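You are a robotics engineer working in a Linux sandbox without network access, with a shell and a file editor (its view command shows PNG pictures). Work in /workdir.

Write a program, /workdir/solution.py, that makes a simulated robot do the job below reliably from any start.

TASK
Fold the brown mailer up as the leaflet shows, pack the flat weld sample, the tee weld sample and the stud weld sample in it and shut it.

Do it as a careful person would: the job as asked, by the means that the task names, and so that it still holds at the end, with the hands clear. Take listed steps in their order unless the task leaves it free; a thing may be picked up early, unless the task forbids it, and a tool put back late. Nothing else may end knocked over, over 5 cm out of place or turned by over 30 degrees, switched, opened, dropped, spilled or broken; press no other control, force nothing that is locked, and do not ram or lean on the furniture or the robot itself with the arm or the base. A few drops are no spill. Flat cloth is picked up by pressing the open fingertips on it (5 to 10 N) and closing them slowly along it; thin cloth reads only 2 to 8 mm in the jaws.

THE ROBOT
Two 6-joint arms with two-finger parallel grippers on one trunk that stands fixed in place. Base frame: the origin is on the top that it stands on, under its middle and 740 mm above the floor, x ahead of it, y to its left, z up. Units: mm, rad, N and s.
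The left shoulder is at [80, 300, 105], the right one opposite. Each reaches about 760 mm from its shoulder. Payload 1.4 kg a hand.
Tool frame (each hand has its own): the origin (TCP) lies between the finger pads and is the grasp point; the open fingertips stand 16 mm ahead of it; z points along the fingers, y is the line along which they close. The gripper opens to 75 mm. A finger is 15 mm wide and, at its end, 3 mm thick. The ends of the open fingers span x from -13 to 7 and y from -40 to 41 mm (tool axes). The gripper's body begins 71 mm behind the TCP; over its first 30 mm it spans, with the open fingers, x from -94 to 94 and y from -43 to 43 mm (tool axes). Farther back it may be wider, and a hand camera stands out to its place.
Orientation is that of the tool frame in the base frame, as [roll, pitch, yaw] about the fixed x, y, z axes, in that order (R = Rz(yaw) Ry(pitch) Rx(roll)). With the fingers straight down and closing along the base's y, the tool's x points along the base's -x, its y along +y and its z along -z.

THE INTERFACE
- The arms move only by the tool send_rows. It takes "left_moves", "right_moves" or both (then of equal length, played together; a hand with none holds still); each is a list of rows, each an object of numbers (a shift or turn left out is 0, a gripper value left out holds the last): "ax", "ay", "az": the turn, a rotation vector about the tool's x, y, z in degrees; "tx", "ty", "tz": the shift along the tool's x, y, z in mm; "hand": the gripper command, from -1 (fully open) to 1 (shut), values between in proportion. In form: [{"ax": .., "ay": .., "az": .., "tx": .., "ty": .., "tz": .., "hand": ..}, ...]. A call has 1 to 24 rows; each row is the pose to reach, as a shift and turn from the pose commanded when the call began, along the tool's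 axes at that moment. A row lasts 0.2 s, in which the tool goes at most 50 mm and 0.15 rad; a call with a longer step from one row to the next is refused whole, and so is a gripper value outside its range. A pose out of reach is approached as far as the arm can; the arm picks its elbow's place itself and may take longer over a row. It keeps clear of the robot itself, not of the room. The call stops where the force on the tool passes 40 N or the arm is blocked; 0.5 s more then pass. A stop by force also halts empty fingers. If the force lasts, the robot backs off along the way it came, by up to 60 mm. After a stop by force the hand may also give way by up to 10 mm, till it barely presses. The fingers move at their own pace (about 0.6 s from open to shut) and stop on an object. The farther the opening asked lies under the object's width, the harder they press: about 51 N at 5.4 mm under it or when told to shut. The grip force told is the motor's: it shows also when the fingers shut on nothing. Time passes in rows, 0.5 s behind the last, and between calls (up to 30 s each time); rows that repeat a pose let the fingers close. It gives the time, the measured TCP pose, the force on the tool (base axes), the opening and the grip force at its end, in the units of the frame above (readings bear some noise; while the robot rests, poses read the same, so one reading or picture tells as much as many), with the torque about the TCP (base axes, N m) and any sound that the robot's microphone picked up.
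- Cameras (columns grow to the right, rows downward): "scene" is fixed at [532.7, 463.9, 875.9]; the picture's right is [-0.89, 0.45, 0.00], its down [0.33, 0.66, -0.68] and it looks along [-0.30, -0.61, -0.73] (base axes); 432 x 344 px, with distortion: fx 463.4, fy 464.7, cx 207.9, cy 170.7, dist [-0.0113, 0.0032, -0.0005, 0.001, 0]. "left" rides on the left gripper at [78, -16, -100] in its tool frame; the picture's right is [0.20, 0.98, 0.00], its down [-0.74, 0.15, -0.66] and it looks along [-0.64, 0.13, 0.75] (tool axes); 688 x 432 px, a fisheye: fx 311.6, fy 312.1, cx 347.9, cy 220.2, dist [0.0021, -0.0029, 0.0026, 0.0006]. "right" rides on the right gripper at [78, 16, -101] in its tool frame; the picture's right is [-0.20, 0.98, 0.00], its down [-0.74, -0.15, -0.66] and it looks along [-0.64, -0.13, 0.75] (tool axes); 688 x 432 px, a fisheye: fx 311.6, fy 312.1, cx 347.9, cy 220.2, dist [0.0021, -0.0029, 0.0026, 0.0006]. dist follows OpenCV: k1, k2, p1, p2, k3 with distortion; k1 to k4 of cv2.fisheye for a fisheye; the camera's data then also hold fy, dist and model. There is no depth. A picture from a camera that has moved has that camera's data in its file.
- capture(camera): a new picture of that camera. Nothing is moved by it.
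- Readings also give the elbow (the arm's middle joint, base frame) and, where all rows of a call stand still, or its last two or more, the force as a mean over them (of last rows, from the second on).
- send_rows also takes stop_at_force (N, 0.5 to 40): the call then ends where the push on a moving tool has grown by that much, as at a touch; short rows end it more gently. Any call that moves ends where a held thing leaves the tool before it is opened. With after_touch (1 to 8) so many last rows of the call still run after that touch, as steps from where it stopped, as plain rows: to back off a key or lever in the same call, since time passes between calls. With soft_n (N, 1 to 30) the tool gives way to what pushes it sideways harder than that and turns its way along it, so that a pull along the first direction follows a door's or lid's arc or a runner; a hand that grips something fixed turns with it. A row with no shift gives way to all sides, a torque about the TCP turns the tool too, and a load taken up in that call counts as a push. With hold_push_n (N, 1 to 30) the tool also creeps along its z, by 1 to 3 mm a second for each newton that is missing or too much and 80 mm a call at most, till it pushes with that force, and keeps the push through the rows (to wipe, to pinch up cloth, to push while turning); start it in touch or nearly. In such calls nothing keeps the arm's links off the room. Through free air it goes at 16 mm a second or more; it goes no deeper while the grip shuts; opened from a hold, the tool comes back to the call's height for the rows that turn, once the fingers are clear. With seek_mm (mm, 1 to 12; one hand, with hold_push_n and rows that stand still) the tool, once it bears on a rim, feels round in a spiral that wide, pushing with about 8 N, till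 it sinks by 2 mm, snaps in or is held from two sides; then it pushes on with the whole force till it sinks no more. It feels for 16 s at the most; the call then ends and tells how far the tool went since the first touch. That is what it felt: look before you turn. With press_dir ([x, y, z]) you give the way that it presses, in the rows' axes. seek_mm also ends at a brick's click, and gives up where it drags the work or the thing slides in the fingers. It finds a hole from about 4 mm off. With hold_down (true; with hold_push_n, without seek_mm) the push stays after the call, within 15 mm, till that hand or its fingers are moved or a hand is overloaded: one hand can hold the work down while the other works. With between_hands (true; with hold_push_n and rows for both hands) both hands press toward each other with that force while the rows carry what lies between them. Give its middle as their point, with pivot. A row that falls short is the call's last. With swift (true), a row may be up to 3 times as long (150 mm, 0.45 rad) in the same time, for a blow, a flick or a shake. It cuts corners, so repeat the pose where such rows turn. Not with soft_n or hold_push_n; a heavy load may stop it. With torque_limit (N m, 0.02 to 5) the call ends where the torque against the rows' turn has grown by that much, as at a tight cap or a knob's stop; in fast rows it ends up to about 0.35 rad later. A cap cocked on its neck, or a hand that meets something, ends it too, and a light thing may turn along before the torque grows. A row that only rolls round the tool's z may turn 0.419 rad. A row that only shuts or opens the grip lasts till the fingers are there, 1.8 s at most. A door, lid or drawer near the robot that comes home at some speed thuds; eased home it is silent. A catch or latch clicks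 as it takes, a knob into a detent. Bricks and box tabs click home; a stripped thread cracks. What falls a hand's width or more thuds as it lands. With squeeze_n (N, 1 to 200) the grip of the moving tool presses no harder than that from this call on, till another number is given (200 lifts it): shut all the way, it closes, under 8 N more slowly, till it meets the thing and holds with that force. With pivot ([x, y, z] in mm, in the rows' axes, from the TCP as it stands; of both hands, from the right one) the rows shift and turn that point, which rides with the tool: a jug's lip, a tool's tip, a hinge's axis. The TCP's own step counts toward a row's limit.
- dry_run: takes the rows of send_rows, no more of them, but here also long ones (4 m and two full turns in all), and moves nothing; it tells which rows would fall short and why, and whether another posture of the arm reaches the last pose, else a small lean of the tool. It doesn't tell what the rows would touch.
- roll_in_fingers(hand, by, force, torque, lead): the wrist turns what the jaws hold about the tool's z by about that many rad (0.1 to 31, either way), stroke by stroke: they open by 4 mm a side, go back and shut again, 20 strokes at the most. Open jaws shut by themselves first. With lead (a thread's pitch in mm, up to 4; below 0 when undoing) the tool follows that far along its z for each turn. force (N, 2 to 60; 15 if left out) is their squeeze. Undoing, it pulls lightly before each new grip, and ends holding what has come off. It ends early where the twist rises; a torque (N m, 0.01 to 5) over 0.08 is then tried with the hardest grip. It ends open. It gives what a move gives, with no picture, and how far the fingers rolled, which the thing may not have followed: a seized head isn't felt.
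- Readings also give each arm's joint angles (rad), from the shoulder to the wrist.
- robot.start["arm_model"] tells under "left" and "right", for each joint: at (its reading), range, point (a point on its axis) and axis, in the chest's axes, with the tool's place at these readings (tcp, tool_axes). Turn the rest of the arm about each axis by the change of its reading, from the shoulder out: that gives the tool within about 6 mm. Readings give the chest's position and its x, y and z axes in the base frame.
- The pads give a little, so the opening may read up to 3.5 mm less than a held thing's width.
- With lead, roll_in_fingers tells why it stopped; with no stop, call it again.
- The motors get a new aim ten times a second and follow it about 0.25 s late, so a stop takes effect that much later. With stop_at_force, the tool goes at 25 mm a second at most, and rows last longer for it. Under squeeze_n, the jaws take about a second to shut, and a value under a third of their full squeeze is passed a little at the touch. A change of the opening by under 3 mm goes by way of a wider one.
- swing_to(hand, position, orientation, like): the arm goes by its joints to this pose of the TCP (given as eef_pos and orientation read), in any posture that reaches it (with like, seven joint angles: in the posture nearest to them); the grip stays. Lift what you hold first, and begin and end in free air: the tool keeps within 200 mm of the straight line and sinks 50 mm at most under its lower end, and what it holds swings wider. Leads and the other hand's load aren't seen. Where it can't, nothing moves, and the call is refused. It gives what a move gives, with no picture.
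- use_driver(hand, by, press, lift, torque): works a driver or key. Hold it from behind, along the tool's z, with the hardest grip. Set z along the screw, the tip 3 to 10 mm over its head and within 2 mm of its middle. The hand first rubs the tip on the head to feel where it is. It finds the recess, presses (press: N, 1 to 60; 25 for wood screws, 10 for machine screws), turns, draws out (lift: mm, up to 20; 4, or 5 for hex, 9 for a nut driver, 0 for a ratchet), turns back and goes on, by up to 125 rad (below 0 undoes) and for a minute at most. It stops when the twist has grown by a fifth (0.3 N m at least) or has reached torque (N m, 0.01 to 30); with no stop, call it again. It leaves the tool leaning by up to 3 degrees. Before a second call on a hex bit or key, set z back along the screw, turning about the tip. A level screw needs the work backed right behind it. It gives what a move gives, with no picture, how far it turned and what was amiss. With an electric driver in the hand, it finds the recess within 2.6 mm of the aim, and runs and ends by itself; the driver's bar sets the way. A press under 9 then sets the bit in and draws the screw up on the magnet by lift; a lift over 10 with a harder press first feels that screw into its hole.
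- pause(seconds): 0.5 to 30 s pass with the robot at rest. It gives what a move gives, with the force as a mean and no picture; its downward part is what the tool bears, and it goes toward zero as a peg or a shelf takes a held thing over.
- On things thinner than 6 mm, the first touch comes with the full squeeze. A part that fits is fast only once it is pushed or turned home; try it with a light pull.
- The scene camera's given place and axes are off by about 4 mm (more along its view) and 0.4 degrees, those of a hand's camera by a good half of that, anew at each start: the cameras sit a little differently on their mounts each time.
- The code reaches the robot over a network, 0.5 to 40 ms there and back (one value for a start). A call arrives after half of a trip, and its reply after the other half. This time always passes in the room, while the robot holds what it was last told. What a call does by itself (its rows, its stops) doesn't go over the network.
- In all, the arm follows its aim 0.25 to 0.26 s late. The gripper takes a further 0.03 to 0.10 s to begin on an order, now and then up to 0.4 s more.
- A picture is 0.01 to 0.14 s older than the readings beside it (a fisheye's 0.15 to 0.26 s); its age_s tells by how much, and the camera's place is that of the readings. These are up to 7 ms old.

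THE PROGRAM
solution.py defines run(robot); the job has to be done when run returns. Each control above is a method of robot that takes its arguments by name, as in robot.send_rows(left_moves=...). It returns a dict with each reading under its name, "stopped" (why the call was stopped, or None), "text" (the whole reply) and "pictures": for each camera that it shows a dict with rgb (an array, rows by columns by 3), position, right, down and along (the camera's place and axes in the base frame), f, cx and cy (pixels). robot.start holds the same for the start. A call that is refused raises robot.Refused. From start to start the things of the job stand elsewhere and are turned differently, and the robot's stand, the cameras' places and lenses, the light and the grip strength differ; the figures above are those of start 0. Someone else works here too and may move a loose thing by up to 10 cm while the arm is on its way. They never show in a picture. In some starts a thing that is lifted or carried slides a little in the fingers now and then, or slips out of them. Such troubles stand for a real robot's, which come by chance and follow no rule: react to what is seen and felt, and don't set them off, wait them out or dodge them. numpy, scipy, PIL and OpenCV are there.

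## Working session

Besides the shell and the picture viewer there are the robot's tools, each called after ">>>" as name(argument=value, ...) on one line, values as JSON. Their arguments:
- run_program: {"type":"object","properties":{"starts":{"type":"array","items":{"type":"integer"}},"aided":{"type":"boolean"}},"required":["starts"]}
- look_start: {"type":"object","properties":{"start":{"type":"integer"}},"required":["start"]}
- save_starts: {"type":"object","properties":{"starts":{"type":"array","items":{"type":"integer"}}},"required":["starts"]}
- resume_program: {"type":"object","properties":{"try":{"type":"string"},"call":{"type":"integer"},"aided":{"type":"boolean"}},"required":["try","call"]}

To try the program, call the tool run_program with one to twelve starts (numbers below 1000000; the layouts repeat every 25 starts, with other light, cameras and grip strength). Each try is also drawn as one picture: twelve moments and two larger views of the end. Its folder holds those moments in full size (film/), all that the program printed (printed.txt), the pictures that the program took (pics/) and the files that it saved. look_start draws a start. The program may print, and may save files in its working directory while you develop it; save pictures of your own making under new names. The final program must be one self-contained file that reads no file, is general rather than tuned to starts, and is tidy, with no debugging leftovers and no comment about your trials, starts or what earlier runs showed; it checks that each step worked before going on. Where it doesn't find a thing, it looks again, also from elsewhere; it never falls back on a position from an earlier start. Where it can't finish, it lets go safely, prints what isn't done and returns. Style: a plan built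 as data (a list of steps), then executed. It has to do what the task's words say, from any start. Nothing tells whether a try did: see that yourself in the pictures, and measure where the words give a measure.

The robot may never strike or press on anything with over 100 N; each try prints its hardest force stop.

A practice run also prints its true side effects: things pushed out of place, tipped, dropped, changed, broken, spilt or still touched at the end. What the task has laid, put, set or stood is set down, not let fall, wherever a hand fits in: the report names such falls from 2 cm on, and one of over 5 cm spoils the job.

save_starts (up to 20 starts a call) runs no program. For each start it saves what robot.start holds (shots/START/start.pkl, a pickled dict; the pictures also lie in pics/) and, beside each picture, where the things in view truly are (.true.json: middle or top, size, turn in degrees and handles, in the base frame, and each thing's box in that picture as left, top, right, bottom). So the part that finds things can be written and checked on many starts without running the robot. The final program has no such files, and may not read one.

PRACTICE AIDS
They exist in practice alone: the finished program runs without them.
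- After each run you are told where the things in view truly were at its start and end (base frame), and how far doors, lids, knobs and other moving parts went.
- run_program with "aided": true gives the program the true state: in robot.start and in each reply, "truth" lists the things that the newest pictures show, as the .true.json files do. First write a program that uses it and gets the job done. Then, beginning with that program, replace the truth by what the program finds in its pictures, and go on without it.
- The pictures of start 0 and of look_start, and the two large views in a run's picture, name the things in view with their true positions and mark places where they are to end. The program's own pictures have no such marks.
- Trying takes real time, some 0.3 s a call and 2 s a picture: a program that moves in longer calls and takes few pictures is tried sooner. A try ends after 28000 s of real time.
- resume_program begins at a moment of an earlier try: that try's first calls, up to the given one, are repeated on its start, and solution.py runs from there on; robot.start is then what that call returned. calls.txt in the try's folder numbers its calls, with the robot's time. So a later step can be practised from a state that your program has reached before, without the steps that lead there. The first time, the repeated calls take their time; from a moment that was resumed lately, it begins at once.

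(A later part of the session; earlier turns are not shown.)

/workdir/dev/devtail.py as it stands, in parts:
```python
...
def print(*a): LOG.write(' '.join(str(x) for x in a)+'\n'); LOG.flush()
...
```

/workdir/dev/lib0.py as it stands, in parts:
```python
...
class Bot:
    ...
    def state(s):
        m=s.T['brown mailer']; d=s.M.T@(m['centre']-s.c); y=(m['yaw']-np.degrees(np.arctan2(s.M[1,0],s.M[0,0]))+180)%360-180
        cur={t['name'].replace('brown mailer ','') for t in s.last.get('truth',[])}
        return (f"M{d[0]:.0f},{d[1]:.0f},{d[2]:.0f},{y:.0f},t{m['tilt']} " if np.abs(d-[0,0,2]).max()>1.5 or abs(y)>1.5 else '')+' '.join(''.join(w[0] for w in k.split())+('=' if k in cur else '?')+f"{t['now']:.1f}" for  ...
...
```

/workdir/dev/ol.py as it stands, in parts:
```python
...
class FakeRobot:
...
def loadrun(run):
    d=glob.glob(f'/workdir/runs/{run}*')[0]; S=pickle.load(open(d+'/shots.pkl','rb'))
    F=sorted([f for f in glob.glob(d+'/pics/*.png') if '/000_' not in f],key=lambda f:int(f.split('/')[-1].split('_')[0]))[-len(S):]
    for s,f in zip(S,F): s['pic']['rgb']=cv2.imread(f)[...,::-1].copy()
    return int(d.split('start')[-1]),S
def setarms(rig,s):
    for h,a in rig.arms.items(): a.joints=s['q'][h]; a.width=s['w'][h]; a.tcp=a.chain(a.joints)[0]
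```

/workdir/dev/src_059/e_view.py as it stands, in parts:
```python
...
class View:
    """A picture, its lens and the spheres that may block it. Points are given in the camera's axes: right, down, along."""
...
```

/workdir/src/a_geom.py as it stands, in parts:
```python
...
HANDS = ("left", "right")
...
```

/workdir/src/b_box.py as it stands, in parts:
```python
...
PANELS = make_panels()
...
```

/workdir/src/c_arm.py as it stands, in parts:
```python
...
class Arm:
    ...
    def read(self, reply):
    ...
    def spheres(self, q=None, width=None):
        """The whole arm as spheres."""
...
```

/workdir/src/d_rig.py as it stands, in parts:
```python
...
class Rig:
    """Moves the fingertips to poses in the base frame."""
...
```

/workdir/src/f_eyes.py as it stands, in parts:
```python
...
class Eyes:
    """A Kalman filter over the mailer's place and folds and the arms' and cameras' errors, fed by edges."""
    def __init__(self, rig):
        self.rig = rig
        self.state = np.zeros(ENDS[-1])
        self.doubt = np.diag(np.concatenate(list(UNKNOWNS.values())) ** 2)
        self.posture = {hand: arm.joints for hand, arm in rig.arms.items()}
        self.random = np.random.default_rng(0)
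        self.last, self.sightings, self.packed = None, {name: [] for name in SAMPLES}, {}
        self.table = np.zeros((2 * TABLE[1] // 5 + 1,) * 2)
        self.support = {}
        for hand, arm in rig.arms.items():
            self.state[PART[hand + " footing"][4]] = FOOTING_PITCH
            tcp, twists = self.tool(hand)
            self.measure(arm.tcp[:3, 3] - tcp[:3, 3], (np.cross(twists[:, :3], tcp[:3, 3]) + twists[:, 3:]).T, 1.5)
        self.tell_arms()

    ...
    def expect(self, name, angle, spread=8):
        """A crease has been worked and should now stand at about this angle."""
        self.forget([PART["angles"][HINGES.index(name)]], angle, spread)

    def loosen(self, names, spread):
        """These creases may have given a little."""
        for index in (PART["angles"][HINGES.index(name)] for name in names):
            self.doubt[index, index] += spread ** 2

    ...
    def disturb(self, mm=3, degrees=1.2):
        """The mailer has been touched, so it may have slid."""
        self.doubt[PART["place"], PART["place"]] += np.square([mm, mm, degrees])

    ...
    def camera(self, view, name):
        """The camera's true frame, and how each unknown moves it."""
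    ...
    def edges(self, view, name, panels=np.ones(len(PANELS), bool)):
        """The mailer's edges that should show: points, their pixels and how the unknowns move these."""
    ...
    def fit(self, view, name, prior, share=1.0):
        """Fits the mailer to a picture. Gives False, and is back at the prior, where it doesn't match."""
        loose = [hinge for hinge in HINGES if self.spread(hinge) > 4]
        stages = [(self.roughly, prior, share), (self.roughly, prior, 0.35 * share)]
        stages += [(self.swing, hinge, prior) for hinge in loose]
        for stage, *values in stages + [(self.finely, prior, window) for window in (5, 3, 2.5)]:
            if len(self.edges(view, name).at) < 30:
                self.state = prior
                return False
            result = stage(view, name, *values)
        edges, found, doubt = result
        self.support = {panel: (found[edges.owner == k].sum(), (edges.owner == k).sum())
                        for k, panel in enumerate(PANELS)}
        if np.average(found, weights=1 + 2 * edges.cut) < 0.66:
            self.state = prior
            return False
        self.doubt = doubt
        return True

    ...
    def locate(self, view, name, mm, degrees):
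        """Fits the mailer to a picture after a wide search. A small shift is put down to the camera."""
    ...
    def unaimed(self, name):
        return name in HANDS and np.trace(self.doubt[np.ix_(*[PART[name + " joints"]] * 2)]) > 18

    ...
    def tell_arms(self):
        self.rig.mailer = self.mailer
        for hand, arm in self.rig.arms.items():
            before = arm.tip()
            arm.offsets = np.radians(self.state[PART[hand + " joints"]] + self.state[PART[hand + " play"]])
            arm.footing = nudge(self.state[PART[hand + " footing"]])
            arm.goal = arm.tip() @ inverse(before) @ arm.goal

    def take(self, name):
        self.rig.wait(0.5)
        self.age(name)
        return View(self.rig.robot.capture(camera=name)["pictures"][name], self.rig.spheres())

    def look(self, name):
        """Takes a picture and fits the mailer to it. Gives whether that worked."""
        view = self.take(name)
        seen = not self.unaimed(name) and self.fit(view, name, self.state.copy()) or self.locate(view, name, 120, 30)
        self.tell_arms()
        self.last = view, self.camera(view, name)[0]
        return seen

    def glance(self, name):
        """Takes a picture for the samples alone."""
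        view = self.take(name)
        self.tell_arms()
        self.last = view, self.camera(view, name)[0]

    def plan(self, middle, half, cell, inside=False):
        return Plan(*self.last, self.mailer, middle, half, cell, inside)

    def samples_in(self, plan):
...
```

```bash
cd /workdir; ls runs/061_start1; sed -n '560,574p' runs/061_start1/calls.txt | cut -c1-330; echo; head -5 runs/059_start15/calls.txt | cut -c1-200; dev/L 059 15 0 9999 140 | tail -32
```

```text
calls.txt
film
film.png
log.txt
marks.pkl
pics
printed.txt
shots.pkl
solution.py
560 979.3 s send_rows
561 982.2 s send_rows
562 985.9 s send_rows
563 987.5 s send_rows
564 988.4 s send_rows
565 989.6 s send_rows
566 995.1 s pause
567 996.2 s send_rows
568 997.3 s send_rows
569 998.3 s send_rows
570 999.0 s send_rows
571 999.7 s send_rows
572 1001.3 s send_rows
573 1002.2 s send_rows
574 1003.1 s send_rows

1 1.1 s pause
2 1.1 s capture
3 2.7 s send_rows
4 4.1 s send_rows
5 7.3 s send_rows
752 r 23,-53,207 e 0,1,0 F 1,1,-3 w50.5 
754 r 35,73,216 e 2,-2,-1 F 0,2,1 w46.5 
756 look r 91/102 d -2,0,0 
757 r 35,73,216 e 0,0,-1 F 0,2,1 w46.5 
758 r 19,62,156 e -1,-3,2 F 2,7,4 w34.0 tuck=113 
759 r 19,6,134 e 0,0,0 F 0,2,4 w38.0 back=91 lid=20 
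760 r 19,-12,104 e -1,0,0 F 2,4,6 w45.2 lid=45 wing+=88 
761 r 19,-16,79 e -1,-3,1 F 2,0,7 w56.8 lid=70 tuck=103 
762 r 19,-16,79 e 0,-3,-1 F 1,-3,6 w56.8 lid=73 
763 r 19,-16,79 e 0,-2,-1 F 3,-6,4 w56.8 
764 r 19,-16,79 e 0,-2,0 F 0,3,5 w56.8 
765 r 19,-28,66 e 2,8,-2 F -1,2,6 w73.9 back=89 lid=91 tuck=88 
766 r 19,-28,66 e 4,6,-6 F -3,2,12 w73.9 lid=94 tuck=86 
768 r 19,-28,74 e 0,7,-2 F 0,0,-3 w73.9 
769 r 19,-28,130 e -1,7,-1 F -2,-1,-2 w73.9 
771 look r 193/232 d 3,1,0 lid:86/94 tuck:78/86 
== 771 ('shut', 'right', '+') t=1353
774 look s 91/98 d 3,1,0 lid:87/94 tuck:78/86 
```

```bash
cd /workdir; cat dev/ed.py; cp -r src /tmp/src_061; python3 - <<'E'
import re
p='src/f_eyes.py'; s=open(p).read()
s=s.replace('''        self.support = {}
        for hand''','''        self.support, self.cases, self.warm = 0, [], {}
        for hand''')
s=s.replace('''    def loosen(self, names, spread):''','''    def expect_either(self, *cases):
        """The next look decides between cases, each {crease: (angle, spread)}. Till then the first is taken."""
        self.cases = cases
        for name, values in cases[0].items():
            self.expect(name, *values)

    def loosen(self, names, spread):''')
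s=s.replace('''        self.support = {panel: (found[edges.owner == k].sum(), (edges.owner == k).sum())
                        for k, panel in enumerate(PANELS)}
''','''        self.support = found.sum() - 1.5 * (~found).sum()
''')
s=s.replace('''        view = self.take(name)
        seen = not self.unaimed(name) and self.fit(view, name, self.state.copy()) or self.locate(view, name, 120, 30)
        self.tell_arms()
        self.last = view, self.camera(view, name)[0]
        return seen
''','''        view = self.take(name)
        prior, fits = (self.state, self.doubt), []
        for case in self.cases or [{}]:
            self.state, self.doubt = map(np.copy, prior)
            for crease, values in case.items():
                self.expect(crease, *values)
            if not self.unaimed(name) and self.fit(view, name, self.state.copy()) or self.locate(view, name, 120, 30):
                fits.append((self.support, self.state, self.doubt))
        self.state, self.doubt = max(fits, key=lambda fit: fit[0])[1:] if fits else prior
        if fits and name in HANDS:
            self.cases = []
        self.tell_arms()
        self.last = view, self.camera(view, name)[0]
        return bool(fits)
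''')
open(p,'w').write(s)
E
cat > /tmp/t1.py <<'E'
exec(open('/workdir/dev/ol.py').read())
def test(run,lo,hi,cases,fix=None):
    n,S=loadrun(run); rig=Rig(FakeRobot(n)); eyes=Eyes(rig); base=None
    for s in S:
        if not lo<=s['call']<=hi: continue
        setarms(rig,s); st,db=s['prior']
        if base is None or not fix: base=(st.copy(),db.copy())
        out=[]
        for case in cases:
            eyes.state,eyes.doubt=base[0].copy(),base[1].copy()
            if fix: eyes.state[:2]=s['truth'][0][:2]+(3,-2); eyes.state[2]=s['truth'][0][2]+1; eyes.disturb(1,1)
            for k,v in case.items(): eyes.expect(k,*v)
            eyes.tell_arms(); v=View(s['pic'],rig.spheres())
            ok=eyes.fit(v,s['cam'],eyes.state.copy()); m=eyes.mailer
            out.append('%s%d(%s)'%('' if ok else 'x',eyes.support,','.join('%d'%m.angles[k] for k in case)))
        print(s['call'],s['cam'],[round(s['truth'][1][k]) for k in cases[0]],'  '.join(out))
C=[{'lid':(44,5.5),'tuck':(77,3.9),'back':(87,2.5)},{'lid':(89,3),'tuck':(88,2),'back':(90,1)},{'lid':(73,3),'tuck':(97,2),'back':(90,1)}]
test('061_start3',1013,1050,C,1)
test('059_start15',770,780,C,1)
for side,lo,hi in(('-',856,882),('+',910,977),('-',844,846),('+',898,900)):
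    test('061_start3',lo,hi,[{'wing'+side:(a,sp),'lid':(0,3),'back':(83,2)} for a,sp in((92,2.5),(75,2.5),(52,3),(15,6))])
E
python3 /tmp/t1.py
```

```text
def sub(f,a,b):
    f='/workdir/src/'+f; s=open(f).read(); assert s.count(a)==1,(f,a,s.count(a)); open(f,'w').write(s.replace(a,b))
def cut(f,a,b,new):
    f='/workdir/src/'+f; s=open(f).read(); i=s.index(a); j=s.index(b,i) if b else len(s); open(f,'w').write(s[:i]+new+s[j:])
1015 right [39, 83, 89] 94(42,81,87)  x-139(89,88,90)  x-66(73,97,90)
1018 right [37, 76, 89] 67(40,75,86)  x-168(89,88,90)  x-108(73,97,90)
1020 scene [37, 76, 89] 103(38,73,86)  154(85,88,90)  82(73,97,90)
1022 right [37, 76, 89] 84(40,74,86)  x-155(89,88,90)  x-104(73,97,90)
1024 scene [37, 76, 89] 112(38,73,86)  156(85,88,90)  100(73,97,90)
1028 left [49, 75, 89] 106(50,75,87)  x8(89,88,90)  x-45(73,97,90)
1031 left [46, 79, 83] 73(43,80,84)  x-54(89,88,90)  x-32(73,97,90)
1034 left [37, 76, 83] 49(37,76,82)  x-32(89,88,90)  x-21(73,97,90)
1037 left [37, 76, 83] 138(46,79,84)  52(87,88,89)  x-4(73,97,90)
1041 right [41, 76, 83] 122(40,76,83)  x-10(89,88,90)  x45(73,97,90)
1044 right [37, 76, 83] 138(34,76,84)  37(88,88,90)  21(73,97,89)
1047 right [37, 76, 83] 150(36,77,83)  130(88,86,90)  x31(73,97,90)
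771 right [94, 86, 89] x-77(44,77,87)  116(84,88,90)  94(76,97,90)
774 scene [94, 86, 89] 56(44,77,86)  76(88,88,89)  81(72,97,89)
857 left [93, 0, 83] 89(91,0,82)  78(74,0,82)  69(52,0,82)  35(15,0,82)
860 left [93, 0, 83] 126(92,0,82)  109(74,0,83)  103(49,0,83)  62(15,0,82)
869 left [93, 0, 83] 90(91,0,82)  77(74,0,82)  71(51,0,82)  55(11,0,82)
872 left [93, 0, 83] 127(92,0,83)  107(74,0,83)  94(50,0,83)  98(-3,0,80)
881 left [93, 0, 83] 94(92,0,82)  79(74,0,82)  75(51,0,82)  30(15,0,82)
912 right [93, 0, 83] 75(91,0,82)  66(74,0,82)  62(51,0,82)  35(14,0,82)
915 right [93, 0, 83] 123(93,0,82)  108(74,0,83)  91(51,0,83)  79(8,-2,80)
925 right [93, 0, 83] 83(92,0,82)  77(74,0,82)  75(52,0,82)  47(10,0,82)
928 right [93, 0, 83] 120(91,0,83)  110(74,0,83)  97(51,0,83)  60(15,0,82)
939 right [94, 0, 83] 88(92,0,82)  80(74,0,82)  86(52,0,82)  57(14,0,82)
944 scene [94, 0, 83] 173(92,0,82)  172(75,0,82)  157(52,0,82)  158(15,0,83)
948 left [94, 0, 83] 134(92,1,82)  132(75,1,82)  132(52,1,82)  136(13,1,82)
952 right [94, 0, 83] 148(94,0,82)  119(75,0,82)  135(51,0,81)  125(15,0,82)
956 left [94, 0, 83] 121(92,0,82)  122(75,0,82)  130(52,0,82)  117(15,0,82)
965 right [94, 0, 83] 123(91,0,82)  109(74,0,82)  107(50,0,83)  73(15,0,83)
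976 right [95, 0, 83] 88(91,0,82)  83(75,0,82)  90(52,0,82)  44(15,0,82)
845 left [1, 1, 83] 94(92,0,83)  95(75,0,83)  96(51,0,83)  115(1,0,82)
899 right [0, 0, 83] 101(92,0,82)  99(74,0,83)  93(51,0,83)  95(6,0,80)
```

```bash
cd /workdir; diff -r /tmp/src_061 src
```

```text
diff -r /tmp/src_061/f_eyes.py src/f_eyes.py
92c92
<         self.support = {}
---
>         self.support, self.cases, self.warm = 0, [], {}
117a118,123
>     def expect_either(self, *cases):
>         """The next look decides between cases, each {crease: (angle, spread)}. Till then the first is taken."""
>         self.cases = cases
>         for name, values in cases[0].items():
>             self.expect(name, *values)
> 
297,298c303
<         self.support = {panel: (found[edges.owner == k].sum(), (edges.owner == k).sum())
<                         for k, panel in enumerate(PANELS)}
---
>         self.support = found.sum() - 1.5 * (~found).sum()
402c407,416
<         seen = not self.unaimed(name) and self.fit(view, name, self.state.copy()) or self.locate(view, name, 120, 30)
---
>         prior, fits = (self.state, self.doubt), []
>         for case in self.cases or [{}]:
>             self.state, self.doubt = map(np.copy, prior)
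>             for crease, values in case.items():
>                 self.expect(crease, *values)
>             if not self.unaimed(name) and self.fit(view, name, self.state.copy()) or self.locate(view, name, 120, 30):
>                 fits.append((self.support, self.state, self.doubt))
>         self.state, self.doubt = max(fits, key=lambda fit: fit[0])[1:] if fits else prior
>         if fits and name in HANDS:
>             self.cases = []
405c419
<         return seen
---
>         return bool(fits)
```

```bash
cd /workdir; cat > /tmp/t2.py <<'E'
exec(open('/workdir/dev/ol.py').read())
for r in (0,1,3,7,11,12):
    n,S=loadrun('061_start%d'%r+'')  if r!=1 else loadrun('061_start1/')
    for cam in HANDS:
        print(r,cam[0],' '.join('%d'%(100*View(s['pic']).warm) for s in S[:46] if s['cam']==cam))
E
sed -i "s#glob.glob(f'/workdir/runs/{run}\*')\[0\]#sorted(glob.glob(f'/workdir/runs/{run.rstrip(chr(47))}*'))[0]#" dev/ol.py; python3 /tmp/t2.py; dev/L 061 0 0 200 130 | head -70
```

```text
0 l 21 21 20 21 17 16 20 15 19 21 21 21
0 r 21 21 21 21 21 21
1 l 28 28 27 28 24 23 22 25 25 28 21 25 26 28 28 22 27 28 28 27 27
1 r 25 25 25 25 23 25 24 24 25 25 25 25 25 25 25 25 25 25 25 25 25 25
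3 l 24 25 24 25 22 21 22 24 21 24 24 21 24 21 23 25 25 25 25 25 25 25 25 25
3 r 26 26 25 25 25 26 26 26 26 23 24 22 22 26 26 26 26 26 25
7 l 24 25 25 24 24 19 25 22 24 21 24 24 24 19 25 22 24 22 25 25 25 25 25 25 25 25 25 25 25
7 r 25 25 25 25 20 22 15 20 23 18 21 25 20 25 25
11 l 28 28 28 28 25 24 25 21 26 28 28 28 28 28 28 28 28 29 29 28 29 28 28 28
11 r 27 27 27 25 27 27 27 27 27 27 27 27 27 27 27 27 27 27 26 27 27
12 l 23 23 21 23 22 23 21 21 20 21 23 20 22 23 19 21 20 21 22 23 21 20 21 22 23 19 21
12 r 19 19 19 19 19 19 19 13 15 19 8 19 19 19
1 wait M191,-166,71
== 2 0 find the mailer t=1
5 look r 245/269 d 1,3,1 
5 samples stud 0.82 d1,4,3
8 look r 316/359 d -1,2,0 
8 samples stud 0.79 d1,5,-1 tee 0.56 d-111,-286,149
11 look r 326/354 d 0,2,0 
11 samples flat 0.83 d1,2,1
== 11 1 aim the right hand t=18
15 look l 348/388 d 1,4,0 
15 samples tee 0.55 d-112,-279,-74 stud 0.79 d1,4,3 flat 0.59 d100,-316,-39
19 look l 299/334 d 1,3,0 
19 samples flat 0.74 d1,4,1
22 look l 304/330 d 0,1,0 
22 samples stud 0.69 d-1,2,5 tee 0.51 d-134,-151,46
25 look l 314/353 d 0,1,0 
25 samples tee 0.53 d-1,1,-1
== 25 2 aim the left hand t=45
29 samples flat 0.91 d-1,2,1 tee 0.60 d0,2,-1
32 samples 
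36 samples flat 0.88 d2,1,-1
41 l 242,83,24 e 0,-1,-3 F -1,-1,-6 w29.9 flat:191,88,24/156/t1 
42 l 242,83,32 e -1,-4,-5 F -1,-1,-7 w29.7 flat:193,86,30/156/t2 
43 l 242,83,48 e -2,-6,-4 F -1,-1,-8 w29.7 flat:194,85,47/156/t2 
44 l 454,53,48 e 0,-3,-2 F 2,-6,-3 w29.7 flat:292,279,50/176/t2 
45 l 454,53,44 e 1,0,1 F -1,1,-2 w29.7 flat:289,280,49/176/t2 
46 l 454,53,14 e 0,3,2 F 0,0,-1 w29.7 flat:286,280,20/176/t1 
48 l 454,53,4 e 0,-1,0 F 1,-2,6 w29.7 flat:289,280,9/175/t0 
== 50 3 clear the flat sample away t=85
54 samples tee 0.49 d304,170,80 flat 0.51 d-5,137,7
57 samples tee 0.70 d0,3,-1 stud 0.86 d1,0,1
Trying to clear the tee sample away: neither arm has room for this step.
TROUBLE recover
59 look s 145/146 d 0,2,0 
62 look l 376/416 d 0,1,0 
66 look r 259/274 d 0,1,0 
== 66 recovered t=109
Trying to clear the tee sample away: neither arm has room for this step.
TROUBLE recover
68 look s 205/207 d 0,2,0 
72 look l 377/410 d 1,2,0 
76 look r 252/271 d 1,1,0 
== 76 recovered t=126
Trying to clear the tee sample away: neither arm has room for this step.
TROUBLE recover
78 look s 206/208 d 1,1,0 
82 look l 378/416 d 1,2,0 
86 look r 252/271 d 1,2,0 
== 86 recovered t=142
Trying to clear the tee sample away: neither arm has room for this step.
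== 86 GAVE UP 4 t=142
```

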